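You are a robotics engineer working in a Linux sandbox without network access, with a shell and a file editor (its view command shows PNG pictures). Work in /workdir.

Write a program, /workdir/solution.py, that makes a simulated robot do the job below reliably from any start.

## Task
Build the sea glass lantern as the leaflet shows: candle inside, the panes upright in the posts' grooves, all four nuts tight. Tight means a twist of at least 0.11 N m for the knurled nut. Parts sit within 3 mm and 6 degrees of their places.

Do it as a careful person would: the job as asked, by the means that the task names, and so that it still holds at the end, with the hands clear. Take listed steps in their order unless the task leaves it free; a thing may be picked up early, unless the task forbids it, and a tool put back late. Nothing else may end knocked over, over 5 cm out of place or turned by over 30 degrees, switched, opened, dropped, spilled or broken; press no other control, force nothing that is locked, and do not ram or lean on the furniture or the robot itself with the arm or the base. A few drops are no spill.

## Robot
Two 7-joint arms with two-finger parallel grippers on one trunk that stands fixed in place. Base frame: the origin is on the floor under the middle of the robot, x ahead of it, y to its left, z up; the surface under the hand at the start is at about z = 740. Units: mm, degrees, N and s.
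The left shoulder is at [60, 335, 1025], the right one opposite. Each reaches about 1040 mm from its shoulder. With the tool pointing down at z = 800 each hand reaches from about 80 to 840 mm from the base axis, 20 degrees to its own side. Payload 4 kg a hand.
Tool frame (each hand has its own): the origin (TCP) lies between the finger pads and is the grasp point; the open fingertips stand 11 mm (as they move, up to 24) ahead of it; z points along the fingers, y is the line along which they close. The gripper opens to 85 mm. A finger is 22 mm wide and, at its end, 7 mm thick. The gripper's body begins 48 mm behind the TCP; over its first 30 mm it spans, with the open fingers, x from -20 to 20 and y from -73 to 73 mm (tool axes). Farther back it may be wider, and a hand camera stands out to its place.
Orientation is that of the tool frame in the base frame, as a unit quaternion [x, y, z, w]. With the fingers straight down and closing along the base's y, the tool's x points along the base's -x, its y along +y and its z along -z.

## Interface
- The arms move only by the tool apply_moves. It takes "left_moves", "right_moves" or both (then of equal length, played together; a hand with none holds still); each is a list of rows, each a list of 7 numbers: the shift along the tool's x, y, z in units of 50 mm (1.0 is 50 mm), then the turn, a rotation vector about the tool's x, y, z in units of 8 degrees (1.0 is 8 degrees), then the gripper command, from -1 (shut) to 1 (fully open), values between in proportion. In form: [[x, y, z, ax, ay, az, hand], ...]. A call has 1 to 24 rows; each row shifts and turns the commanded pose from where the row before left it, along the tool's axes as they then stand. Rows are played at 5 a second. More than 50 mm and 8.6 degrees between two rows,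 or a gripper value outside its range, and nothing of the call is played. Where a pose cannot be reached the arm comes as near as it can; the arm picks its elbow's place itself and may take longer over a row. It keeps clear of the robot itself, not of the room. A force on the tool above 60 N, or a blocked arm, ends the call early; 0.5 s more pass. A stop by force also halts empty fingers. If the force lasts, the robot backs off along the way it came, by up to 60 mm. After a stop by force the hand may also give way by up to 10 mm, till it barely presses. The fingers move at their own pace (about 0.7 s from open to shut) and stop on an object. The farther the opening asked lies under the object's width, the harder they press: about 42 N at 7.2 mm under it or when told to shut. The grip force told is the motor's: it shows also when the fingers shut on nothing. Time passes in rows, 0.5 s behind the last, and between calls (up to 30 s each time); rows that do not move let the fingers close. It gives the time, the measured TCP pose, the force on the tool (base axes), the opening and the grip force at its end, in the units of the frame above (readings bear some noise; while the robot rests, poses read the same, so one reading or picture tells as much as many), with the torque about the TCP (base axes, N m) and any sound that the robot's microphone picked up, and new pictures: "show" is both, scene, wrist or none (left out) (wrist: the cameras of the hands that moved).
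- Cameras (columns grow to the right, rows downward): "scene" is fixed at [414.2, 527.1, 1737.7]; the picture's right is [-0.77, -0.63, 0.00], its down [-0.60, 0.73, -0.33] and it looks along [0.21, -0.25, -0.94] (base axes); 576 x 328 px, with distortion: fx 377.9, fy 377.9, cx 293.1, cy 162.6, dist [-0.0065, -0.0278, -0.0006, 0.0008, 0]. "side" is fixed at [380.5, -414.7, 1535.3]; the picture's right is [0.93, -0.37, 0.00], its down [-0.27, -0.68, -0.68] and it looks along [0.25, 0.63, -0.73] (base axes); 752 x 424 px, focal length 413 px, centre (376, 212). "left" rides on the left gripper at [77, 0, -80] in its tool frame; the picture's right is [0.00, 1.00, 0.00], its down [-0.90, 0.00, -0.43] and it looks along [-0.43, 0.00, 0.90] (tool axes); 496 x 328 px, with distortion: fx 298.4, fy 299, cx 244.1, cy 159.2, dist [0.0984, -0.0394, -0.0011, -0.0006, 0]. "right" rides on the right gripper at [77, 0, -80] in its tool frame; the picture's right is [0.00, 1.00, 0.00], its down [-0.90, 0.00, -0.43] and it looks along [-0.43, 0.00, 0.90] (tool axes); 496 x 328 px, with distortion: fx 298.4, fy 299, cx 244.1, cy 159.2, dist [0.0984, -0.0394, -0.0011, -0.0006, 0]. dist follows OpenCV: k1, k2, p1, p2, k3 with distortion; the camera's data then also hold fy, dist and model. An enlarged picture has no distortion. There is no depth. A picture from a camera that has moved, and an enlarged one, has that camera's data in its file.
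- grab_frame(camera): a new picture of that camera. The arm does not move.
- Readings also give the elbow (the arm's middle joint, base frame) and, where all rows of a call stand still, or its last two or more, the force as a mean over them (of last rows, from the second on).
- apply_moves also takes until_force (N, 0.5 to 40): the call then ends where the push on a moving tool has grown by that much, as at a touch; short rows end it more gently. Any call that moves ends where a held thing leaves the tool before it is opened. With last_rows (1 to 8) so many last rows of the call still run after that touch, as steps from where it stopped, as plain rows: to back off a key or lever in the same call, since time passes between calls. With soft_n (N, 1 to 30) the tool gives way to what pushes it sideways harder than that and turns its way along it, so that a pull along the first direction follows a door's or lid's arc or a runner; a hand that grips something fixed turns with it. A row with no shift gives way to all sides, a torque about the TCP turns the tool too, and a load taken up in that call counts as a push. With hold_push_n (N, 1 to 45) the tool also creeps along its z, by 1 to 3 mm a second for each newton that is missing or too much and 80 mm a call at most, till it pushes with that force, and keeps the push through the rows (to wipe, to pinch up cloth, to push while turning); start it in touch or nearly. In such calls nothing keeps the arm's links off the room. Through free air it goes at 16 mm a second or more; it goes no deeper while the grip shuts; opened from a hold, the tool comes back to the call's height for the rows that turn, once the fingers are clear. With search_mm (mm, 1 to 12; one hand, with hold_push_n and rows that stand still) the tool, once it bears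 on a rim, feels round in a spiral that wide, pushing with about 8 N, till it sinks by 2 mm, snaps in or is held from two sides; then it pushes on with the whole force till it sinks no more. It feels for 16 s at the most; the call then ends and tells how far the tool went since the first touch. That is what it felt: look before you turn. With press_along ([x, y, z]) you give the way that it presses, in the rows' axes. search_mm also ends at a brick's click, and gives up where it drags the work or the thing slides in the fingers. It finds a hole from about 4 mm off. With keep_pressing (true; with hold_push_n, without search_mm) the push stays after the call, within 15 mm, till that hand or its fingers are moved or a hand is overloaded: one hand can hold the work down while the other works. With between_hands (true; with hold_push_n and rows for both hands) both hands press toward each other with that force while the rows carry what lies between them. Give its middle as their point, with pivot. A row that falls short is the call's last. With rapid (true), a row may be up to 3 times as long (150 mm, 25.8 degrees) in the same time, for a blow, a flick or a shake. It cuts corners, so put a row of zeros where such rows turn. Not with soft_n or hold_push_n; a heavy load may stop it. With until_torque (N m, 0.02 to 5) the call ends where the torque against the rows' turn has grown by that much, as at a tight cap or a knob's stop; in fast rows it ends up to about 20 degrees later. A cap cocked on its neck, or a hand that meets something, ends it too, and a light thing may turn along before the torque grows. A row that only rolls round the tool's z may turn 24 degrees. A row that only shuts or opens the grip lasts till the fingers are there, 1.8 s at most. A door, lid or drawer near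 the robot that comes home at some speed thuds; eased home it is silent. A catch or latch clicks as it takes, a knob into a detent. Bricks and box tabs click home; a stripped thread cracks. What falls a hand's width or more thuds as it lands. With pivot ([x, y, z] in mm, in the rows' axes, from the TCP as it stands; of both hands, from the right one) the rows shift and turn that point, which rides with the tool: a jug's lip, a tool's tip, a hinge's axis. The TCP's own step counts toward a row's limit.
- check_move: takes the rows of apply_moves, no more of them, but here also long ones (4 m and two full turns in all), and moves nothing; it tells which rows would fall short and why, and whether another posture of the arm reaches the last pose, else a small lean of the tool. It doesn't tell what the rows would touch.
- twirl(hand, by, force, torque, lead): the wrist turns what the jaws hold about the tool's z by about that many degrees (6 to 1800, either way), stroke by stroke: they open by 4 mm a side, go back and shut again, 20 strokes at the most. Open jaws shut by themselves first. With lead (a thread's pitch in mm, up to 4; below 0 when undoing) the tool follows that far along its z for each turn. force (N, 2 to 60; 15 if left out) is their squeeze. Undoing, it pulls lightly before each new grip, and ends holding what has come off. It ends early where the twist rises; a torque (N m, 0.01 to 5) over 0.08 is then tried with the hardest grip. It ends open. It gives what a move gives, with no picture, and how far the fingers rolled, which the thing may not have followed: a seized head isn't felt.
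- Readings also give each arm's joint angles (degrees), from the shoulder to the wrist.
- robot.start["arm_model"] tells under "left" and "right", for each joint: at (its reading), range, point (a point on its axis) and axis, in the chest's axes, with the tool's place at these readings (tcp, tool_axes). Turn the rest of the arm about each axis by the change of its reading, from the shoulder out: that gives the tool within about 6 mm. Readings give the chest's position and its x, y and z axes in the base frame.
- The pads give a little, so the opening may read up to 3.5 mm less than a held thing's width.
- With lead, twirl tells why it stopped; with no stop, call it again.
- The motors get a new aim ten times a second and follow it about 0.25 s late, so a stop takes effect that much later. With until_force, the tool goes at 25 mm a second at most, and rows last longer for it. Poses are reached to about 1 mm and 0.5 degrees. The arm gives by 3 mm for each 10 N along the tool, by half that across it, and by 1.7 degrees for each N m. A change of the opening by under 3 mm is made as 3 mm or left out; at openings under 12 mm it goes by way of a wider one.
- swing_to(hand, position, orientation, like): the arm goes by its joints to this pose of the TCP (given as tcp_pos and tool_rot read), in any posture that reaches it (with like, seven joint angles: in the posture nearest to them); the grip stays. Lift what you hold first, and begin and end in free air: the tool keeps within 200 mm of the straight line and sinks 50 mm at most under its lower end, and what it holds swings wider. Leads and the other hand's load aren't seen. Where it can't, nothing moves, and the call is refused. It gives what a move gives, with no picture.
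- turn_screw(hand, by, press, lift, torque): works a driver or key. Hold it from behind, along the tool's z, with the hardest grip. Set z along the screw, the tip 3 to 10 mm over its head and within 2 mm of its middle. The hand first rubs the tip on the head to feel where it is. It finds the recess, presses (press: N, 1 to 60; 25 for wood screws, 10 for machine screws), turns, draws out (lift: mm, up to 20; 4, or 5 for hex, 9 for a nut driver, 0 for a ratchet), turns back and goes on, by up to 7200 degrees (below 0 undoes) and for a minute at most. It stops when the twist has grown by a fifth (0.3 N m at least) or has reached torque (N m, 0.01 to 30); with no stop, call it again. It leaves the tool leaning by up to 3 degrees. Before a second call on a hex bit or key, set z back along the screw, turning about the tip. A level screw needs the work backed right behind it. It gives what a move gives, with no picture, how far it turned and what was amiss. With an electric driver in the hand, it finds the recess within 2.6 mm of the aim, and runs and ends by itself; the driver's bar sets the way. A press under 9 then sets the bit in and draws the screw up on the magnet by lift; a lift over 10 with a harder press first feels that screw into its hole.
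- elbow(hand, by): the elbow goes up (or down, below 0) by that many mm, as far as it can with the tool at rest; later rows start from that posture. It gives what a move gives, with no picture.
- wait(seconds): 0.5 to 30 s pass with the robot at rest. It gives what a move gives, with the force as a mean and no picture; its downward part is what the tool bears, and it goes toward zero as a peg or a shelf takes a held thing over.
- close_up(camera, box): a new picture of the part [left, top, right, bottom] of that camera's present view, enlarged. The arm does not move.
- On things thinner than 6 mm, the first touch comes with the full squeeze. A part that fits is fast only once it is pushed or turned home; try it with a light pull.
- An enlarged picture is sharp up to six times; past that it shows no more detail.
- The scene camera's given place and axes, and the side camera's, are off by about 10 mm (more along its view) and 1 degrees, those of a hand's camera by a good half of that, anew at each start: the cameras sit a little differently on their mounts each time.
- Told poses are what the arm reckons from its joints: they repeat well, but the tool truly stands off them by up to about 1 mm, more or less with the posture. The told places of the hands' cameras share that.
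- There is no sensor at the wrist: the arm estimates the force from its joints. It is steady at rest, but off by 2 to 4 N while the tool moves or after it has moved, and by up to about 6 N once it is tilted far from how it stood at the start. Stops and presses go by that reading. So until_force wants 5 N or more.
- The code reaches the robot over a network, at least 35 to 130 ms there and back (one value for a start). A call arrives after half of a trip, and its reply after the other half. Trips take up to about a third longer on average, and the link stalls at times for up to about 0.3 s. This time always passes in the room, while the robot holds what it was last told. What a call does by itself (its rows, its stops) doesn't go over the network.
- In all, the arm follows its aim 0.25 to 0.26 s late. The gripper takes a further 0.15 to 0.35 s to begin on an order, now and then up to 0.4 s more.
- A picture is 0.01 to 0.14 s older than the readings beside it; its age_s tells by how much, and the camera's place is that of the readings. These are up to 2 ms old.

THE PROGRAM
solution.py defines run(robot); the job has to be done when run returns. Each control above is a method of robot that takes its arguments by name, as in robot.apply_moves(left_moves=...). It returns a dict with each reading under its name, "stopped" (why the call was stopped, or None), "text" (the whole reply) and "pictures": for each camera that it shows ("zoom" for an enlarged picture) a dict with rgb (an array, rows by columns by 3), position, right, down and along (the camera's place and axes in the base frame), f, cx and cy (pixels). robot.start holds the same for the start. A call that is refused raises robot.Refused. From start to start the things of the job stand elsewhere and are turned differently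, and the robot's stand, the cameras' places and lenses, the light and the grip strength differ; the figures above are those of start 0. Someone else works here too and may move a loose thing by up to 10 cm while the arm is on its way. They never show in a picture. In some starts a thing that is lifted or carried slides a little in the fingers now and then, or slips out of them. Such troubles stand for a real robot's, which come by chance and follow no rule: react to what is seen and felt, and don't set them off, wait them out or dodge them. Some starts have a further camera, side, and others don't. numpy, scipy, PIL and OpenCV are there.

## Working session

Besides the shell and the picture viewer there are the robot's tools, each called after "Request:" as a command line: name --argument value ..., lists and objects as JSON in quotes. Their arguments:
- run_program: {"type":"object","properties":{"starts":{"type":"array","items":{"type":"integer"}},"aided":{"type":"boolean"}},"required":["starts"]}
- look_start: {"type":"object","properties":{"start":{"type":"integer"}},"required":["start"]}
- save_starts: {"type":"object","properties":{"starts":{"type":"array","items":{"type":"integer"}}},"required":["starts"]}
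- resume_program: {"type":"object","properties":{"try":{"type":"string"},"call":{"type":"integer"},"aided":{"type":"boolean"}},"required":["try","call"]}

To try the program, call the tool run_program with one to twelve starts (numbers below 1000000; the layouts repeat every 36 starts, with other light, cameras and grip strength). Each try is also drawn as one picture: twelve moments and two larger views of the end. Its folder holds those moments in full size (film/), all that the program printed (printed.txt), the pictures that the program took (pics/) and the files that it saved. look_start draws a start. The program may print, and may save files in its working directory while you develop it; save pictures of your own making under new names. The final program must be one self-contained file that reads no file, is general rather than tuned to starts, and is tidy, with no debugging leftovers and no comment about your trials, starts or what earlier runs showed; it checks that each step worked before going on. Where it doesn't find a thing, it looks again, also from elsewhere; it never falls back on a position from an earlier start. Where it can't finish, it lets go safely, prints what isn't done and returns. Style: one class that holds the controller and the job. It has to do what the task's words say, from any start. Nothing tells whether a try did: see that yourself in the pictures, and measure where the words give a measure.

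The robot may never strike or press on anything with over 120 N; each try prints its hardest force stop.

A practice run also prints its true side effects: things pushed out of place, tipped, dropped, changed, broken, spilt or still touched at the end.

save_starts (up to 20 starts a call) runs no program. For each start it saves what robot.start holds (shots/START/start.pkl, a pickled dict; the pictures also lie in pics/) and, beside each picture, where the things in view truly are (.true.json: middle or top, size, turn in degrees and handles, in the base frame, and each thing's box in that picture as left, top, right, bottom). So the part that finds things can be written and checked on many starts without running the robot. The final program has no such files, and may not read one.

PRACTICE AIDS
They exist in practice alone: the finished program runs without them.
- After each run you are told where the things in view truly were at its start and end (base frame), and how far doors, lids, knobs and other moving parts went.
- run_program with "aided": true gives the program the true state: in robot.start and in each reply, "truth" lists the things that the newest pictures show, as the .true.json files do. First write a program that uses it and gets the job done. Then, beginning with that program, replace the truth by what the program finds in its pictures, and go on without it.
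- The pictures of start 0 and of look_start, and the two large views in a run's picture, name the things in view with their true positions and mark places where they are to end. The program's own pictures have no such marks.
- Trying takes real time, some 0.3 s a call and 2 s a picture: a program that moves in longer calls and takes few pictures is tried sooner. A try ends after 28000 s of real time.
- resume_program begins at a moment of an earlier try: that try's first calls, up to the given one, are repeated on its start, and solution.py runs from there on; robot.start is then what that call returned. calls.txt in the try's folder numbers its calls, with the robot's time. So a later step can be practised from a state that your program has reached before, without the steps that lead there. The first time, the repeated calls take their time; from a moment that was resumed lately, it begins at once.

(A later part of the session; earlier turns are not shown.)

Request:
run_program --starts '[113,114,116,117]' --aided true

```text
start 113: the program ran to its end; ended at 281 s after 186 calls; force stops 0; side effects: none; picture: runs/029_start113/film.png
truly, at the start (base frame, mm): lantern base middle [664.0, 329.0, 822.0], turned 88.0 degrees; flameless candle middle [651.0, 181.0, 781.0], turned -177.0 degrees; grooved post middle [591.0, 459.0, 802.0], turned -90.0 degrees; grooved post middle [661.0, 459.0, 802.0], turned -90.0 degrees; grooved post middle [731.0, 459.0, 802.0], turned -90.0 degrees; grooved post middle [801.0, 459.0, 802.0], turned -90.0 degrees; blue glass pane middle [731.0, 594.0, 799.0], turned -90.0 degrees; green glass pane middle [661.0, 594.0, 799.0], turned -90.0 degrees; green glass pane middle [801.0, 594.0, 799.0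], turned -90.0 degrees; blue glass pane middle [591.0, 594.0, 799.0], turned -90.0 degrees; lantern roof middle [766.0, 39.0, 793.0], turned -90.0 degrees; knurled nut middle [481.0, 132.0, 746.0], turned 81.0 degrees; knurled nut middle [551.0, 11.0, 758.0], turned 63.0 degrees; knurled nut middle [470.0, 39.0, 746.0], turned 141.0 degrees; knurled nut middle [533.0, -95.0, 746.0], turned -174.0 degrees
truly, at the end (base frame, mm): lantern base middle [663.0, 329.0, 822.0], turned 88.0 degrees; flameless candle middle [663.0, 329.0, 805.0], turned -180.0 degrees; grooved post middle [715.0, 381.0, 822.0], turned -92.0 degrees; grooved post middle [713.0, 275.0, 822.0], turned -91.0 degrees; grooved post middle [608.0, 279.0, 822.0], turned -92.0 degrees; grooved post middle [611.0, 382.0, 822.0], turned -92.0 degrees; blue glass pane middle [741.0, 657.0, 766.0], turned -48.0 degrees; green glass pane middle [658.0, 595.0, 799.0], turned -90.0 degrees; green glass pane middle [735.0, 533.0, 769.0], turned -165.0 degrees; blue glass pane middle [591.0, 595.0, 799.0], turned -90.0 degrees; lantern roof middle [766.0, 39.0, 793.0], turned -90.0 degrees; knurled nut middle [481.0, 132.0, 746.0], turned 81.0 degrees; knurled nut middle [551.0, 11.0, 758.0], turned 63.0 degrees; knurled nut middle [470.0, 39.0, 746.0], turned 141.0 degrees; knurled nut middle [533.0, -95.0, 746.0], turned -174.0 degrees; lantern work board middle [696.0, 294.0, 757.0], turned -90.0 degrees
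drop row 1 view 67; the fingers missed the pane; the pane isn't where it was; drop row 0 view 75; Setback: end.
The lantern is built and its nuts are tight.
clock 280.7 real 380 pics 75

start 114: the program ran to its end; ended at 287 s after 184 calls; force stops 0; side effects: none; picture: runs/029_start114/film.png
truly, at the start (base frame, mm): lantern base middle [645.0, 294.0, 822.0], turned -90.0 degrees; flameless candle middle [745.0, 340.0, 781.0], turned -75.0 degrees; grooved post middle [541.0, 459.0, 802.0], turned -90.0 degrees; grooved post middle [611.0, 459.0, 802.0], turned -90.0 degrees; grooved post middle [681.0, 459.0, 802.0], turned -90.0 degrees; grooved post middle [751.0, 459.0, 802.0], turned -90.0 degrees; blue glass pane middle [681.0, 594.0, 799.0], turned -90.0 degrees; green glass pane middle [611.0, 594.0, 799.0], turned -90.0 degrees; green glass pane middle [751.0, 594.0, 799.0], turned -90.0 degrees; blue glass pane middle [541.0, 594.0, 799.0], turned -90.0 degrees; lantern roof middle [716.0, 39.0, 793.0], turned -90.0 degrees; knurled nut middle [449.0, 101.0, 746.0], turned -68.0 degrees; knurled nut middle [507.0, 275.0, 758.0], turned -29.0 degrees; knurled nut middle [356.0, 26.0, 746.0], turned -158.0 degrees; knurled nut middle [446.0, -23.0, 746.0], turned 104.0 degrees; lantern work board middle [646.0, 294.0, 757.0], turned -90.0 degrees
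truly, at the end (base frame, mm): lantern base middle [644.0, 294.0, 822.0], turned -90.0 degrees; flameless candle middle [645.0, 294.0, 805.0], turned -123.0 degrees; grooved post middle [593.0, 241.0, 822.0], turned -90.0 degrees; grooved post middle [592.0, 347.0, 822.0], turned -90.0 degrees; grooved post middle [696.0, 346.0, 822.0], turned -90.0 degrees; grooved post middle [697.0, 242.0, 822.0], turned -89.0 degrees; blue glass pane middle [543.0, 508.0, 754.0], turned -7.0 degrees; green glass pane middle [613.0, 594.0, 799.0], turned -90.0 degrees; green glass pane middle [652.0, 490.0, 754.0], turned -158.0 degrees; blue glass pane middle [538.0, 602.0, 800.0], turned -90.0 degrees; lantern roof middle [716.0, 39.0, 793.0], turned -90.0 degrees; knurled nut middle [449.0, 101.0, 746.0], turned -68.0 degrees; knurled nut middle [506.0, 275.0, 758.0], turned -29.0 degrees; knurled nut middle [356.0, 26.0, 746.0], turned -158.0 degrees; knurled nut middle [446.0, -23.0, 746.0], turned 104.0 degrees; lantern work board middle [645.0, 294.0, 757.0], turned -90.0 degrees
drop row 0 view 67; the fingers missed the pane; the pane isn't where it was; drop row 3 view 75; Setback: end.
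The lantern is built and its nuts are tight.
clock 287.1 real 381 pics 75

start 116: the program ran to its end; ended at 304 s after 191 calls; force stops 0; side effects: lantern pane3 was dropped, not set down; lantern pane1 was dropped, not set down; lantern pane2 was dropped, not set down; picture: runs/029_start116/film.png
truly, at the start (base frame, mm): lantern base middle [589.0, 263.0, 822.0], turned 6.0 degrees; flameless candle middle [689.0, 106.0, 781.0], turned -2.0 degrees; grooved post middle [541.0, 409.0, 802.0], turned -90.0 degrees; grooved post middle [611.0, 409.0, 802.0], turned -90.0 degrees; grooved post middle [681.0, 409.0, 802.0], turned -90.0 degrees; grooved post middle [751.0, 409.0, 802.0], turned -90.0 degrees; blue glass pane middle [681.0, 544.0, 799.0], turned -90.0 degrees; green glass pane middle [611.0, 544.0, 799.0], turned -90.0 degrees; green glass pane middle [751.0, 544.0, 799.0], turned -90.0 degrees; blue glass pane middle [541.0, 544.0, 799.0], turned -90.0 degrees; lantern roof middle [716.0, -11.0, 793.0], turned -90.0 degrees; knurled nut middle [390.0, -58.0, 746.0], turned -63.0 degrees; knurled nut middle [489.0, 22.0, 758.0], turned 22.0 degrees; knurled nut middle [389.0, 94.0, 746.0], turned -179.0 degrees; knurled nut middle [590.0, -77.0, 758.0], turned -49.0 degrees; lantern work board middle [646.0, 244.0, 757.0], turned -90.0 degrees
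truly, at the end (base frame, mm): lantern base middle [589.0, 263.0, 822.0], turned 6.0 degrees; flameless candle middle [590.0, 264.0, 805.0], turned 3.0 degrees; grooved post middle [646.0, 218.0, 822.0], turned -84.0 degrees; grooved post middle [543.0, 207.0, 822.0], turned -84.0 degrees; grooved post middle [532.0, 310.0, 822.0], turned -84.0 degrees; grooved post middle [635.0, 321.0, 822.0], turned -84.0 degrees; blue glass pane middle [678.0, 544.0, 799.0], turned -90.0 degrees; green glass pane middle [613.0, 545.0, 799.0], turned -90.0 degrees; green glass pane middle [698.0, 537.0, 796.0], turned -90.0 degrees; blue glass pane middle [482.0, 429.0, 754.0], turned 0.0 degrees; lantern roof middle [716.0, -11.0, 793.0], turned -90.0 degrees; knurled nut middle [390.0, -58.0, 746.0], turned -63.0 degrees; knurled nut middle [489.0, 22.0, 758.0], turned 22.0 degrees; knurled nut middle [389.0, 94.0, 746.0], turned -179.0 degrees; knurled nut middle [590.0, -77.0, 758.0], turned -49.0 degrees; lantern work board middle [646.0, 244.0, 757.0], turned -90.0 degrees
drop row 2 view 67; the pane has been moved; drop row 3 view 73; drop row 3 view 77; Setback: end.
The lantern is built and its nuts are tight.
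clock 303.7 real 379 pics 77

start 117: the program ran to its end; ended at 327 s after 210 calls; force stops 0; side effects: none; picture: runs/029_start117/film.png
truly, at the start (base frame, mm): lantern base middle [749.0, 256.0, 822.0], turned 172.0 degrees; flameless candle middle [800.0, 119.0, 781.0], turned 56.0 degrees; grooved post middle [591.0, 359.0, 802.0], turned -90.0 degrees; grooved post middle [661.0, 359.0, 802.0], turned -90.0 degrees; grooved post middle [731.0, 359.0, 802.0], turned -90.0 degrees; grooved post middle [801.0, 359.0, 802.0], turned -90.0 degrees; blue glass pane middle [731.0, 494.0, 799.0], turned -90.0 degrees; green glass pane middle [661.0, 494.0, 799.0], turned -90.0 degrees; green glass pane middle [801.0, 494.0, 799.0], turned -90.0 degrees; blue glass pane middle [591.0, 494.0, 799.0], turned -90.0 degrees; lantern roof middle [766.0, -61.0, 793.0], turned -90.0 degrees; knurled nut middle [561.0, 184.0, 758.0], turned -105.0 degrees; knurled nut middle [551.0, -139.0, 758.0], turned 156.0 degrees; knurled nut middle [486.0, 257.0, 746.0], turned 18.0 degrees; knurled nut middle [491.0, 156.0, 746.0], turned 123.0 degrees
truly, at the end (base frame, mm): lantern base middle [654.0, 240.0, 822.0], turned 172.0 degrees; flameless candle middle [654.0, 238.0, 805.0], turned 62.0 degrees; grooved post middle [609.0, 297.0, 822.0], turned -98.0 degrees; grooved post middle [712.0, 283.0, 822.0], turned -98.0 degrees; grooved post middle [697.0, 180.0, 822.0], turned -98.0 degrees; grooved post middle [595.0, 194.0, 822.0], turned -98.0 degrees; blue glass pane middle [800.0, 497.0, 777.0], turned -69.0 degrees; green glass pane middle [658.0, 494.0, 799.0], turned -90.0 degrees; green glass pane middle [737.0, 507.0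, 777.0], turned -84.0 degrees; blue glass pane middle [590.0, 495.0, 799.0], turned -90.0 degrees; lantern roof middle [766.0, -61.0, 793.0], turned -90.0 degrees; knurled nut middle [600.0, 100.0, 758.0], turned -98.0 degrees; knurled nut middle [551.0, -139.0, 758.0], turned 156.0 degrees; knurled nut middle [486.0, 257.0, 746.0], turned 18.0 degrees; knurled nut middle [491.0, 156.0, 746.0], turned 123.0 degrees; lantern work board middle [696.0, 194.0, 757.0], turned -90.0 degrees
drop row 1 view 74; the fingers missed the pane; the pane isn't where it was; drop row 1 view 82; Setback: end.
The lantern is built and its nuts are tight.
clock 327.1 real 434 pics 82
```

```bash
cd /workdir; ls; ls dev; wc -l dev/p1_core.py dev/p2_parts.py dev/p3_job.py; ls runs | tail -20; nproc
```

```text
dev
dev_bak_017
dev_bak_025
pics
runs
shots
solution.py
start0
tmp
__pycache__
att.py
ba.py
build.py
det.py
dry.py
ed.py
ex.py
fing.py
fing2.py
fv.py
geo.py
geo2.py
hooks.py
js.sh
kin.py
lg.sh
mkres.py
mont.py
p1_core.py
p2_parts.py
p3_job.py
pg.py
rs.py
sl.py
tq.py
vt.py
x_drop.py
x_notight.py
x_p.py
x_probe.py
x_resume.py
x_strict.py
x_torque.py
x_touch.py
  313 dev/p1_core.py
  240 dev/p2_parts.py
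  809 dev/p3_job.py
 1362 total
025_start94
026_start100
026_start102
026_start104
026_start107
026_start110
026_start111
026_start112
026_start60
027_start113
027_start114
027_start116
028_start113
028_start114
028_start116
028_start117
029_start113
029_start114
029_start116
029_start117
2
```

```bash
cd /workdir; cat dev/p1_core.py
```

```text
"""Builds the sea glass lantern with the left hand, guided by that hand's camera.

Lengths are in mm and angles in degrees. A pose is a 4 x 4 matrix; a part's origin is the middle of its foot.
"""
from collections import Counter
from contextlib import suppress
from functools import cache
from itertools import product
from types import SimpleNamespace as Record

import cv2
import numpy as np
from numpy.linalg import inv, norm
from scipy.spatial.transform import Rotation


# ---------------------------------------------------------------- poses

def shift(x=0.0, y=0.0, z=0.0):
    pose = np.eye(4)
    pose[:3, 3] = x, y, z
    return pose


def turn(x=0.0, y=0.0, z=0.0):
    """The pose that turns by a rotation vector."""
    pose = np.eye(4)
    pose[:3, :3] = cv2.Rodrigues(np.radians([x, y, z], dtype=float))[0]
    return pose


def turn_of(pose):
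    return Rotation.from_matrix(pose[:3, :3]).as_rotvec(degrees=True)


def placed(pose, point):
    """The same orientation at another point."""
    pose = pose.copy()
    pose[:3, 3] = point
    return pose


def apply(pose, points):
    return np.asarray(points, float) @ pose[:3, :3].T + pose[:3, 3]


def heading(vector):
    return float(np.degrees(np.arctan2(vector[1], vector[0])))


def tilt_of(pose):
    return float(np.degrees(np.arccos(np.clip(pose[2, 2], -1, 1))))


def wrap(angle, period=360.0):
    return (angle + period / 2) % period - period / 2


def apart(a, b):
    """The level distance between two poses."""
    return float(norm(a[:2, 3] - b[:2, 3]))


def unit(vectors):
    return vectors / (norm(vectors, axis=-1, keepdims=True) + 1e-12)


def downward(yaw, pitch=0.0):
    """The tool pointing down, its camera on the side `yaw`, the fingers leaning that way by `pitch`."""
    return turn(z=yaw) @ turn(x=180) @ turn(y=pitch)


# ---------------------------------------------------------------- shapes

def edge(start, end, face_a, face_b, step, sharp=True):
    """Samples of an edge: point, direction, the normals of its two faces, and whether it shows off the outline."""
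    start, end = np.asarray(start, float), np.asarray(end, float)
    count = max(1, round(norm(end - start) / step))
    points = start + (np.arange(count)[:, None] + 0.5) / count * (end - start)
    return np.c_[points, np.tile(np.r_[unit(end - start), face_a, face_b, sharp], (count, 1))]


def rim(corners, z, up, step):
    """The edges round the upper (up = 1) or lower (-1) face of a prism; a hole's corners run clockwise."""
    return np.vstack([edge((*a, z), (*b, z), (0, 0, up), unit(np.array([b[1] - a[1], a[0] - b[0], 0])), step)
                      for a, b in zip(corners, np.roll(corners, -1, 0))])


def flanks(corners, low, high, step, sharp=False):
    """The upright edges of a prism."""
    sides = np.roll(corners, -1, 0) - corners
    normals = unit(np.c_[sides[:, 1], -sides[:, 0], np.zeros(len(sides))])
    return np.vstack([edge((*corner, low), (*corner, high), normals[i - 1], normals[i], step, sharp)
                      for i, corner in enumerate(corners)])


def circle(radius, count=48, middle=(0, 0), phase=0.0):
    angles = np.radians(phase) + np.arange(count) * 2 * np.pi / count
    return radius * np.c_[np.cos(angles), np.sin(angles)] + middle


def oblong(half_x, half_y):
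    return np.array([(half_x, half_y), (-half_x, half_y), (-half_x, -half_y), (half_x, -half_y)], float)


def fourfold(corners):
    return np.vstack([np.array(corners, float) @ turn(z=angle)[:2, :2].T for angle in (0, 90, 180, 270)])


def moved_edges(pose, edges):
    directions = (edges[:, 3:12].reshape(-1, 3) @ pose[:3, :3].T).reshape(-1, 9)
    return np.c_[apply(pose, edges[:, :3]), directions, edges[:, 12]]


def block(half_x, half_y, low, high, middle=(0, 0), rounding=0.0):
    return (*middle, (low + high) / 2, half_x, half_y, (high - low) / 2, rounding)


def drum(radius, low, high, middle=(0, 0)):
    return block(radius, radius, low, high, middle, radius)


def distance(solids, points):
    """How far points lie outside the nearest of some blocks and drums; below 0 inside."""
    nearest = np.full(points.shape[:-1], np.inf)
    for solid in np.asarray(solids, float):
        out = np.abs(points - solid[:3]) - solid[3:6]
        x, y, z = out[..., 0] + solid[6], out[..., 1] + solid[6], out[..., 2]
        flat = np.hypot(np.maximum(x, 0), np.maximum(y, 0)) + np.minimum(np.maximum(x, y), 0) - solid[6]
        nearest = np.minimum(nearest, np.hypot(np.maximum(flat, 0), np.maximum(z, 0))
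                             + np.minimum(np.maximum(flat, z), 0))
    return nearest


def screened(solids, points, ways):
    """Whether the rays from points pass through any of some blocks and drums."""
    hit, ways = np.zeros(len(points), bool), ways + 1e-9
    flat = (ways[:, :2] ** 2).sum(1)
    for solid in np.asarray(solids, float):
        inward, half = solid[:3] - points, (solid[3:6] - 0.25) * np.sign(ways)
        enter, leave = ((inward - half) / ways).max(1), ((inward + half) / ways).min(1)
        if solid[6]:
            nearest = (inward[:, :2] * ways[:, :2]).sum(1) / flat
            chord = np.sqrt(np.maximum(nearest ** 2 + ((solid[6] - 0.25) ** 2 - (inward[:, :2] ** 2).sum(1)) / flat, 0))
            enter, leave = np.maximum(enter, nearest - chord), np.minimum(leave, nearest + chord)
        hit |= leave > np.maximum(enter, 0)
    return hit


def corners_of(solid):
    return np.array(solid[:3]) + np.array(list(product((-1, 1), repeat=3))) * solid[3:6]


# ---------------------------------------------------------------- pictures

def make_view(picture, camera, hiding=()):
    """A picture with its camera's pose. `hiding` holds the corners of convex things that cover parts of it."""
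    lab = cv2.cvtColor(np.asarray(picture["rgb"], np.float32) / 255, cv2.COLOR_RGB2Lab)
    view = Record(lab=cv2.GaussianBlur(lab, (0, 0), 0.8), camera=camera, f=picture["f"], grains={},
                  centre=np.array([picture["cx"], picture["cy"]]) - 0.5, clear=np.zeros(lab.shape[:2], np.uint8))
    view.clear[3:-3, 3:-3] = 1
    for corners in hiding:
        pixels, depth = project(view, corners)
        if depth.min() > 5:
            cv2.fillConvexPoly(view.clear, cv2.convexHull(np.round(pixels).astype(np.int32)), 0)
    return view


def project(view, points):
    local = (np.asarray(points, float) - view.camera[:3, 3]) @ view.camera[:3, :3]
    return view.f * local[..., :2] / np.maximum(local[..., 2:], 1) + view.centre, local[..., 2]


def ray(view, pixels):
    flat = (np.asarray(pixels, float) - view.centre) / view.f
    return np.concatenate([flat, np.ones_like(flat[..., :1])], -1) @ view.camera[:3, :3].T


def on_plane(view, pixels, point, normal=(0, 0, 1)):
    """Where the rays through pixels meet a plane."""
    rays, eye = ray(view, pixels), view.camera[:3, 3]
    return eye + rays * (np.dot(point - eye, normal) / np.dot(rays, normal))[..., None]


def sample(image, pixels, border=cv2.BORDER_REPLICATE):
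    grid = np.asarray(pixels, np.float32)
    values = cv2.remap(image, grid.reshape(len(grid), -1, 2), None, cv2.INTER_LINEAR, borderMode=border)
    return values.reshape(grid.shape[:-1] + image.shape[2:])


def in_sight(view, pixels):
    return sample(view.clear, pixels, cv2.BORDER_CONSTANT) > 0


def seen_edges(view, shape, pose):
    """The edge samples that face the camera: their points, pixels, normals in the picture, and pixels per mm."""
    edges = shape.edges
    toward = unit(apply(inv(pose), view.camera[:3, 3]) - edges[:, :3])
    front_a, front_b = (edges[:, 6:9] * toward).sum(1) > 0, (edges[:, 9:12] * toward).sum(1) > 0
    keep = np.where(edges[:, 12] > 0, front_a | front_b, front_a != front_b)
    keep &= norm(np.cross(edges[:, 3:6], toward), axis=1) > 0.05 + 0.55 * (np.arange(len(edges)) * 0.618 % 1)
    edges = edges[keep][~screened(shape.solids, edges[keep, :3], toward[keep])]
    points = apply(pose, edges[:, :3])
    pixels, depth = project(view, points)
    along = unit(project(view, points + 0.1 * edges[:, 3:6] @ pose[:3, :3].T)[0] - pixels)
    return points, pixels, np.c_[-along[:, 1], along[:, 0]], view.f / np.maximum(depth, 1)


def grain(view, shrink):
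    """The direction of the edges in a picture, as a doubled angle, and near 0 where there is none."""
    if shrink not in view.grains:
        lab = cv2.resize(view.lab, None, fx=1 / shrink, fy=1 / shrink, interpolation=cv2.INTER_AREA)
        dx, dy = cv2.Scharr(lab, -1, 1, 0, scale=1 / 32), cv2.Scharr(lab, -1, 0, 1, scale=1 / 32)
        xx, yy, xy = (dx * dx).sum(2), (dy * dy).sum(2), (dx * dy).sum(2)
        weight = cv2.resize(view.clear, lab.shape[1::-1]) / (xx + yy + 2.0 + 4 * np.median(xx + yy))
        view.grains[shrink] = np.dstack([(xx - yy) * weight, 2 * xy * weight]).astype(np.float32)
    return view.grains[shrink]


def doubled(normals):
    return np.c_[normals[:, 0] ** 2 - normals[:, 1] ** 2, 2 * normals[:, 0] * normals[:, 1]]


def peaks(scores, count, spacing):
    """The highest points of a map, as (score, pixel)."""
    scores, found = scores.copy(), []
    for _ in range(count):
        _, best, _, pixel = cv2.minMaxLoc(scores)
        found.append((best, np.array(pixel, float)))
        cv2.circle(scores, pixel, max(2, int(spacing)), -1e6, -1)
    return found


def match(view, shape, poses, reach=np.inf, count=1, cell=0.8, normal=(0, 0, 1)):
    """Slides a shape over a picture from each of some poses, within a plane; gives (score, pose), best first."""
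    found = []
    for pose in poses:
        points, pixels, normals, scale = seen_edges(view, shape, pose)
        if len(points) < 8 or np.ptp(pixels, axis=0).max() > 1500:
            continue
        shrink = max(1, round(cell * scale.mean()))
        field, middle = grain(view, shrink), np.median(points, axis=0)
        home = project(view, middle)[0]
        cells = np.round((pixels - home) / shrink).astype(int)
        half = np.abs(cells).max(0)
        stencil = np.zeros((2 * half[1] + 1, 2 * half[0] + 1, 2), np.float32)
        np.add.at(stencil, (cells[:, 1] + half[1], cells[:, 0] + half[0]), doubled(normals) / len(cells))
        scores = sum(cv2.filter2D(field[..., i], -1, stencil[..., i], borderType=cv2.BORDER_CONSTANT) for i in (0, 1))
        rows, columns = np.indices(scores.shape) * shrink
        scores[np.hypot(columns - home[0], rows - home[1]) > reach * scale.mean() + shrink] = -1
        for score, pixel in peaks(scores, count, 10 * scale.mean() / shrink):
            there = on_plane(view, (pixel + 0.5) * shrink - 0.5, middle, normal)
            found.append((score, shift(*(there - middle)) @ pose))
    return sorted(found, key=lambda hit: -hit[0])


def edge_offsets(view, shape, pose, reach):
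    """Looks across each seen edge for the nearest clear step in colour.

    Gives the points, the way each is measured along, how far off its step lies, and how clear that is (0 to 1).
    """
    points, pixels, normals, scale = seen_edges(view, shape, pose)
    keep = in_sight(view, pixels) if len(points) else np.zeros(0, bool)
    if not keep.any():
        return np.zeros((0, 8))
    points, pixels, normals, scale = points[keep], pixels[keep], normals[keep], scale[keep]
    span = np.maximum(reach * scale, 1.6)[:, None]
    steps = np.arange(-int(span.max()) - 3, int(span.max()) + 4)
    lines = pixels[:, None] + steps[:, None] * normals[:, None]
    along = np.c_[normals[:, 1], -normals[:, 0]][:, None] * np.clip(0.2 * scale, 0.5, 2)[:, None, None]
    profile = sum(sample(view.lab, lines + k * along) for k in (-1, 0, 1)) / 3
    slope = norm(profile[:, 2:] - profile[:, :-2], axis=2) / 2
    before, here, after, steps = slope[:, :-2], slope[:, 1:-1], slope[:, 2:], steps[2:-2]
    merit = np.sqrt(here) * np.maximum(1 - (steps / (span + 0.5)) ** 2, 0) * ((here >= before) & (here > after))
    best = np.arange(len(points)), merit.argmax(1)
    bend = np.minimum(before[best] - 2 * here[best] + after[best], -1e-6)
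    offset = steps[best[1]] + np.clip((before[best] - after[best]) / (2 * bend), -0.5, 0.5)
    clarity = here[best] ** 4 / (here[best] ** 4 + 1.0) * (merit[best] > 0)
    ways = np.c_[normals, -(normals * (pixels - view.centre)).sum(1) / view.f] @ view.camera[:3, :3].T
    return np.c_[points, ways, offset / scale, clarity]


def fit(views, shape, pose, freedom, reaches=(2.0, 1.2, 0.7, 0.5, 0.35), axes=None):
    """Draws a shape's edges onto those in pictures; gives (the share of them that is found, the pose).

    `freedom` is how far the pose may well be off along and about x, y and z of `axes` (else the base frame's).
    """
    axes = shift(*pose[:3, 3]) if axes is None else axes
    stiffness, total = 1 / (np.asarray(freedom, float) + 1e-4) ** 2, np.zeros(6)
    for reach in reaches:
        found = np.vstack([edge_offsets(view, shape, pose, reach) for view in views])
        points, ways = apply(inv(axes), found[:, :3]), found[:, 3:6] @ axes[:3, :3]
        slopes, change = np.c_[ways, np.radians(np.cross(points, ways))], np.zeros(6)
        for spread in reach * np.array([1.0, 0.6, 0.4, 0.3]):
            weight = found[:, 7] / (1 + ((found[:, 6] - slopes @ change) / spread) ** 2) ** 2 / 0.3 ** 2
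            change = np.linalg.solve(slopes.T * weight @ slopes + np.diag(stiffness),
                                     slopes.T @ (weight * found[:, 6]) - stiffness * total)
        total += change
        pose = axes @ shift(*change[:3]) @ turn(*change[3:]) @ inv(axes) @ pose
    return support(views, shape, pose), pose


def support(views, shape, pose, cell=0.3):
    """How well pictures show a shape's edges where a pose puts them, from 0 (by chance) to 1."""
    agreement = [np.zeros(0)]
    for view in views:
        _, pixels, normals, scale = seen_edges(view, shape, pose)
        if len(pixels):
            shrink = max(1, round(cell * scale.mean()))
            found = sample(grain(view, shrink), (pixels + 0.5) / shrink - 0.5)
            agreement.append((found * doubled(normals)).sum(1)[in_sight(view, pixels)])
    agreement = np.concatenate(agreement)
    return float(agreement.sum() / max(len(agreement), 40))
```

```bash
cd /workdir; cat dev/p2_parts.py
```

```text
from p1_core import *


# ---------------------------------------------------------------- the arm and the hand

SHOULDER = np.array([60.0, 335.0, 1025.0])
UPPER_ARM, FOREARM, WRIST_TO_TCP, REACH = 421.0, 314.0, 310.0, 730.0
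EASY_REACH = 608.0
WIDE_OPEN = 85.0
FRAME = np.array([496, 328])
REST = placed(downward(0, 10), (520, 330, 1000))


def wrist_of(tool):
    """The way from the shoulder to the wrist."""
    return tool[:3, 3] - WRIST_TO_TCP * tool[:3, 2] - SHOULDER


def strain(tool):
    """How awkward a pose of the tool is for the arm, with its elbow up or somewhat aside; infinite if out of reach."""
    wrist = wrist_of(tool)
    span, lean, least = norm(wrist), 180 - tilt_of(tool), np.inf
    if not 330 < span <= REACH or lean > 68:
        return least
    along = wrist / span
    aside, down = unit(np.array([[-along[1], along[0], 0], along[2] * along - (0, 0, 1)]))
    crook = np.arccos((span ** 2 + FOREARM ** 2 - UPPER_ARM ** 2) / (2 * span * FOREARM))
    for swivel in (0, 0.6, -0.6):
        forearm = (np.cos(crook) * along + np.sin(crook) * (np.cos(swivel) * down + np.sin(swivel) * aside)) @ tool[:3, :3]
        bend, roll = np.degrees(np.arccos(forearm[2])), abs(heading(forearm))
        if 6 + roll / 10 < bend < 108 and roll < 150:
            least = min(least, 5 * abs(swivel) + (roll / 110) ** 4)
    cramp = max(FOREARM + 90 - norm(wrist - (0, 0, UPPER_ARM)), 0)
    return least + cramp / 15 + max(span - 680, 0) / 25 + (lean / 45) ** 2


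def leaning(axis):
    """The tool along an axis, by the least turn from pointing down with its camera ahead."""
    return turn(*unit(np.cross((0, 0, -1), axis)) * np.degrees(np.arccos(np.clip(-axis[2], -1, 1)))) @ downward(0)


def blend(start, end, share):
    """A pose of the tool between two others; it rolls by the way that keeps the wrist within its range."""
    yaws = []
    for tool in (start, end):
        outward = heading(wrist_of(tool))
        yaws.append(outward + wrap(-heading((inv(leaning(tool[:3, 2])) @ tool)[:3, 0]) - outward))
    mean = start + share * (end - start)
    return placed(leaning(unit(mean[:3, 2])) @ turn(z=-yaws[0] - share * (yaws[1] - yaws[0])), mean[:3, 3])


def within_reach(tool):
    """A pose of the tool, drawn toward the shoulder at its own height if the arm is too short for it."""
    wrist = wrist_of(tool)
    excess = norm(wrist[:2]) - np.sqrt((REACH - 0.1) ** 2 - wrist[2] ** 2)
    return shift(*-max(excess, 0) * unit(wrist[:2])) @ tool


def fingertip(opening):
    """How far the fingertips stand ahead of the TCP."""
    return float(np.sqrt(57.5 ** 2 - (opening / 2 - 5.5) ** 2) - 33)


def finger_blocks(opening):
    """The room that the pads and the links behind them take, in the tool frame."""
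    tip, half = fingertip(opening), opening / 2
    layers = [(11, half, half + 7, 38, 0), (9, half, half + 13, 38, 12), (14, half, half + 20, 45, 30),
              (19, half, half + 31, 62, 40), (20, min(half, 25), max(half + 31, 62), tip + 78, 62)]
    return [block(x, (outer - inner) / 2, tip - back, tip - front, (0, side * (inner + outer) / 2))
            for x, inner, outer, back, front in layers for side in (1, -1)]


def skin(solids, spacing):
    """Points all over some blocks."""
    points = []
    for solid in np.asarray(solids, float):
        lines = [np.linspace(-1, 1, int(2 * half / spacing) + 2) for half in solid[3:6]]
        grid = np.stack(np.meshgrid(*lines), -1).reshape(-1, 3)
        points.append(solid[:3] + grid[np.abs(grid).max(1) == 1] * solid[3:6])
    return np.vstack(points)


@cache
def hand_points(opening, width):
    """Points all over the open fingers, the pads shut to a width, the camera and the wrist, in the tool frame."""
    rings = [(25, -75), (32, -75)] + [(39, z) for z in range(-75, -135, -8)] + [(48, z) for z in range(-135, -360, -15)]
    body = [np.c_[circle(radius, 32), np.full(32, z)] for radius, z in rings]
    fittings = [block(20, 25, -75, -48), block(20, 16, -118, -76, (83, 0)), block(9, 18, -140, -80, (-47, 0))]
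    return np.vstack([skin(finger_blocks(opening) + finger_blocks(width)[:2] + fittings, 6)] + body)


# ---------------------------------------------------------------- the kit

TABLE, BOARD_TOP, HOLDER_HEIGHT, CRUISE = 740.0, 752.0, 22.0, 950.0
RODS, ROD_TOP = oblong(52, 52), 140.0
NUT_LOOSE, NUT_HOME, THREAD_PITCH, TWIST = 133.0, 128.0, 0.8, 0.4
FEELING = [[(0, 0)], [(0, 0), *circle(1.0, 6)], circle(2.2, 6, phase=30)]


def make_shape(edges, solids, **facts):
    return Record(**facts, edges=np.vstack(edges), solids=solids)


def make_kind(edges, solids, alike, falls=(), lays=(), leans=(0,), feeling=FEELING, **facts):
    """A kind of part.

    alike: the turns that leave it the same.  rests: its usual poses on the ground.
    falls: how it may be turned after a fall.  lays: groups of other ways to put it down, for a new grip.
    width: what the fingers grip.  opening: how wide they come.  slack: how far it may slide in them unseen.
    grips: how awkward each is, and the tool's pose.  leans: the angles by which the fingers may tip it.
    entry: how far above its seat its way in begins.  feeling: the rounds of offsets at which that is felt for.
    """
    def grounded(way):
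        pose = way @ shift(z=-solids[0][2])
        return shift(z=-apply(pose, np.vstack(edges)[:, :3])[:, 2].min()) @ pose

    return make_shape(edges, solids, alike=alike, leans=leans, feeling=feeling, falls=[*map(grounded, falls)],
                      lays=[alike] + [[*map(grounded, ways)] for ways in lays], **facts)


def spins(step, end=360):
    return [turn(z=angle) for angle in np.arange(0, end, step)]


def grip(width, point, spin, pitch, roll=0.0, inset=11.0):
    """The tool's pose on a part of some width, with a point of the part `inset` behind the fingertips."""
    return spin @ shift(*point) @ turn(x=roll) @ downward(0, pitch) @ shift(z=inset - fingertip(width))


def open_fingers():
    """The two pads, fully open, in the tool frame."""
    arc = circle(4.9, 24)
    outline = np.vstack([(11, -26.7), arc[:7] + (6.1, 5.85), arc[6:13] + (-6.03, 5.85), (-10.93, -26.7)])
    edges = []
    for side in (1, -1):
        pad = np.vstack([rim(outline, side * 0.12, -side, 0.5), rim(outline, side * 1.7, side, 0.5),
                         rim(outline, side * 6.75, side, 0.5), flanks(outline, side * 0.12, side * 6.75, 0.5)])
        heel = edge((11, -26.7, side * 1.7), (11, -26.7, side * 6.75), (1, 0, 0), (0, -1, 0), 0.25)
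        edges.append(moved_edges(shift(y=-WIDE_OPEN / 2 * side) @ turn(x=90 + 0.05 * side),
                                 np.vstack([pad[pad[:, 1] > -26.6], heel])))
    return make_shape(edges, [])


def board_shape():
    return make_shape([rim(oblong(170, 370), 0, 1, 8), rim(oblong(165, 365), 0, 1, 8)],
                      [block(170, 370, TABLE - BOARD_TOP - 20, 0)])


def rods_shape(low):
    """The base's four rods from a height up."""
    rod = np.vstack([rim(circle(1.55, 24), ROD_TOP, 1, 1), flanks(circle(2.4, 24), low, ROD_TOP - 3, (ROD_TOP - low) / 40)])
    return make_shape([moved_edges(shift(*place), rod) for place in RODS], [drum(2.3, 0, ROD_TOP, place) for place in RODS])


def base_kind():
    plate, deck, rods = oblong(74.7, 74.7), fourfold([(70.8, -40), (70.8, 40), (40, 40)]), rods_shape(22)
    return make_kind(
        [rim(plate, 19.5, 1, 4), rim(plate, 0.5, -1, 4), rim(deck, 24, 1, 8), rim(circle(23.2), 26, 1, 4),
         rim(circle(20.3)[::-1], 26, 1, 4), rods.edges], [block(74.7, 74.7, 0, 19.5)] + rods.solids,
        name="base", count=1, alike=spins(90), rests=spins(3, 90), width=46, opening=56, entry=0, slack=0,
        grips=[(0, grip(46, (0, 0, 24.3), spin, 0, inset=0)) for spin in spins(90)])


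def candle_kind():
    outline, lying = circle(19), [side @ turn(y=90) for side in spins(10)]
    return make_kind(
        [rim(outline, 41.3, 1, 3), rim(outline, 0.5, -1, 3), flanks(outline, 1, 41, 2), flanks(circle(3.6), 46, 52, 0.5)],
        [drum(18.9, 0, 41.3), drum(3.4, 0, 58)],
        name="candle", count=1, alike=spins(15), rests=[turn()], falls=lying, lays=[lying],
        width=38, opening=52, entry=0, slack=8,
        grips=[(abs(pitch - 15) / 30, grip(38, (0, 0, 33), spin, pitch))
               for spin, pitch in product(spins(15), (0, 15, 30, 45, 60, 90, -30, -42, -52, -90))])


def post_kind():
    outline, end = (fourfold([(floor, groove), (side, groove), (side, side), (groove, side), (groove, floor)])
                    for side, groove, floor in ((11.12, 3.08, 7.18), (10.14, 4.45, 6.22)))
    slants = [*product([83], (5, 15, 25, 35, 45), [11]), *product((83, 55, 30), (52, 65, 90, -30, -45, -60, -90), [6])]
    return make_kind(
        [rim(end, 100, 1, 1), rim(oblong(3.84, 3.84)[::-1], 100, 1, 1), rim(outline, 97, 1, 2), rim(outline, 3, -1, 1),
         flanks(outline, 3, 97, 4, True)],
        [block(6.2, 6.2, 0, 99.5)] + [block(3.3, 3.3, 0, 99, middle) for middle in oblong(7.2, 7.2)],
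        name="post", count=4, alike=spins(90), rests=spins(10, 90),
        falls=[side @ turn(y=tilt) for side, tilt in product(spins(6, 180), (90, 78, 102))],
        lays=[[side @ turn(y=tilt) for side in spins(30)] for tilt in (180, 90)],
        width=22, opening=34, entry=120, slack=10,
        grips=[(abs(pitch - 15) / 30 + (83 - height) / 20 + 11 - inset,
                grip(22, (0, 0, height), way_up @ spin, pitch, inset=inset))
               for way_up, spin, (height, pitch, inset) in product([turn(), shift(z=100) @ turn(x=180)], spins(90), slants)])


def pane_kind():
    outline = oblong(44.5, 2.5)
    return make_kind(
        [rim(outline, 94, 1, 1), rim(outline, 2, -1, 1), flanks(outline, 2, 93, 2)], [block(44.5, 2.5, 0, 94)],
        name="pane", count=4, rests=spins(4, 180), width=5, opening=34, leans=[0, 2, -2, 3, -3, 4, -4], entry=96, slack=19, feeling=FEELING[:1] * 2, alike=spins(180),
        grips=[(abs(pitch - 10) / 20 + ahead / 40, grip(5, (ahead, 0, 77), spin, pitch))
               for spin in spins(180) for pitch in (0, 10, 20, 27, 32, 40) for ahead in (0, 18)])


def roof_kind():
    plate = oblong(70, 70)
    rope = [edge((-36, y, 49), (36, y, 49), (0, 0, 1), (0, np.sign(y), 0), 3) for y in (-5, 5)]
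    holes = [rim(circle(3.25, 20, place)[::-1], 8, 1, 3) for place in RODS]
    return make_kind(
        [rim(plate, 8, 1, 3), rim(plate, 0, -1, 3), rim(circle(18)[::-1], 8, 1, 3)] + rope + holes,
        [block(70, 70, 0, 8), block(41, 4.5, 30, 48)],
        rests=[shift(z=12) @ spin for spin in spins(3, 180)], falls=spins(3, 180),
        name="roof", count=1, width=12, opening=34, entry=20, slack=6, alike=spins(180),
        grips=[(abs(pitch - 15) / 30 + abs(roll) / 6, grip(12, (0, 0, 50), spin, pitch, roll))
               for spin in spins(180) for pitch in (5, 15, 25, 35) for roll in (0, 4, -4, 8, -8, 14, -14)])


def nut_kind():
    """Its grips come from all sides; each keeps the pads' corners off the table, however the nut lies."""
    head, boss, hole = circle(11.3, 36), circle(7, 24), circle(2.8, 24)[::-1]
    slants = [(0, 0, 5.5), (15, 3, 4), (30, 5.5, 3.7), (42, 5.5, 3), (50, 2.9, 1.5), (65, 3, 3), (90, 0, 5.5),
              (120, 0, 4.5), (180, 0, 3), (-165, 5.5, 1.6), (-150, 7, 1.1), (-130, 6.3, -0.2), (-120, 7.6, 0.6),
              (-90, 0, 5.5), (-60, 0, 4.5), (-40, -1.2, 1.2), (-30, 0, 1)]
    return make_kind(
        [rim(head, 12, 1, 1), rim(head, 3, -1, 1), flanks(head, 3, 12, 1), rim(boss, 0, -1, 1), rim(boss, 3, 0, 1),
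         rim(hole, 12, 1, 0.4), rim(hole, 0, -1, 0.4)], [drum(11.1, 3, 12), drum(6.9, 0, 12)],
        rests=[turn()], falls=[turn(y=180)] + [side @ turn(y=tilt) for side, tilt in product(spins(10), (35, 90, 145))],
        lays=[[side @ turn(y=90) @ spin for side, spin in product(spins(30), repeat=2)], turn(y=180) @ spins(30)],
        name="nut", count=4, width=22, opening=36, entry=7, slack=2, alike=spins(30),
        grips=[(min(abs(pitch), 60) / 30 + (5.5 - inset) / 2, grip(22, (0, 0, 7.5), spin, pitch, inset=inset) @ shift(x=aside))
               for spin, (pitch, aside, inset) in product(spins(30), slants)])


FINGERS, BOARD, ROD_TIPS = open_fingers(), board_shape(), rods_shape(ROD_TOP - 11)
BASE, CANDLE, POST, PANE, ROOF, NUT = base_kind(), candle_kind(), post_kind(), pane_kind(), roof_kind(), nut_kind()
ROOFED = [block(70, 70, -120, 5.7), ROOF.solids[1]]

OVERVIEWS = [[(580, 570, 0), (690, 460, 0), (590, 340, 0), (690, 220, 0), (560, 110, 0), (660, -60, 0), (490, -120, 0)],
             [(560, -250, -30), (430, 0, 0), (470, 220, 50), (750, 150, 0), (750, 400, 0), (480, 500, -50), (560, 720, 20)]]
LOST = "has left the fingers"
SIDES = [spin @ shift(0, -52, 24) for spin in spins(90)]
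LEAFLET = ([(CANDLE, [shift(z=24)], None)] + [(POST, [shift(*rod, 20) for rod in RODS], None)] * 4
           + [(PANE, SIDES[1::2], "green"), (PANE, SIDES[0::2], "blue")] * 2 + [(ROOF, [shift(z=120)], None)]
           + [(NUT, [shift(*rod, NUT_LOOSE) for rod in RODS], None)] * 4)
```

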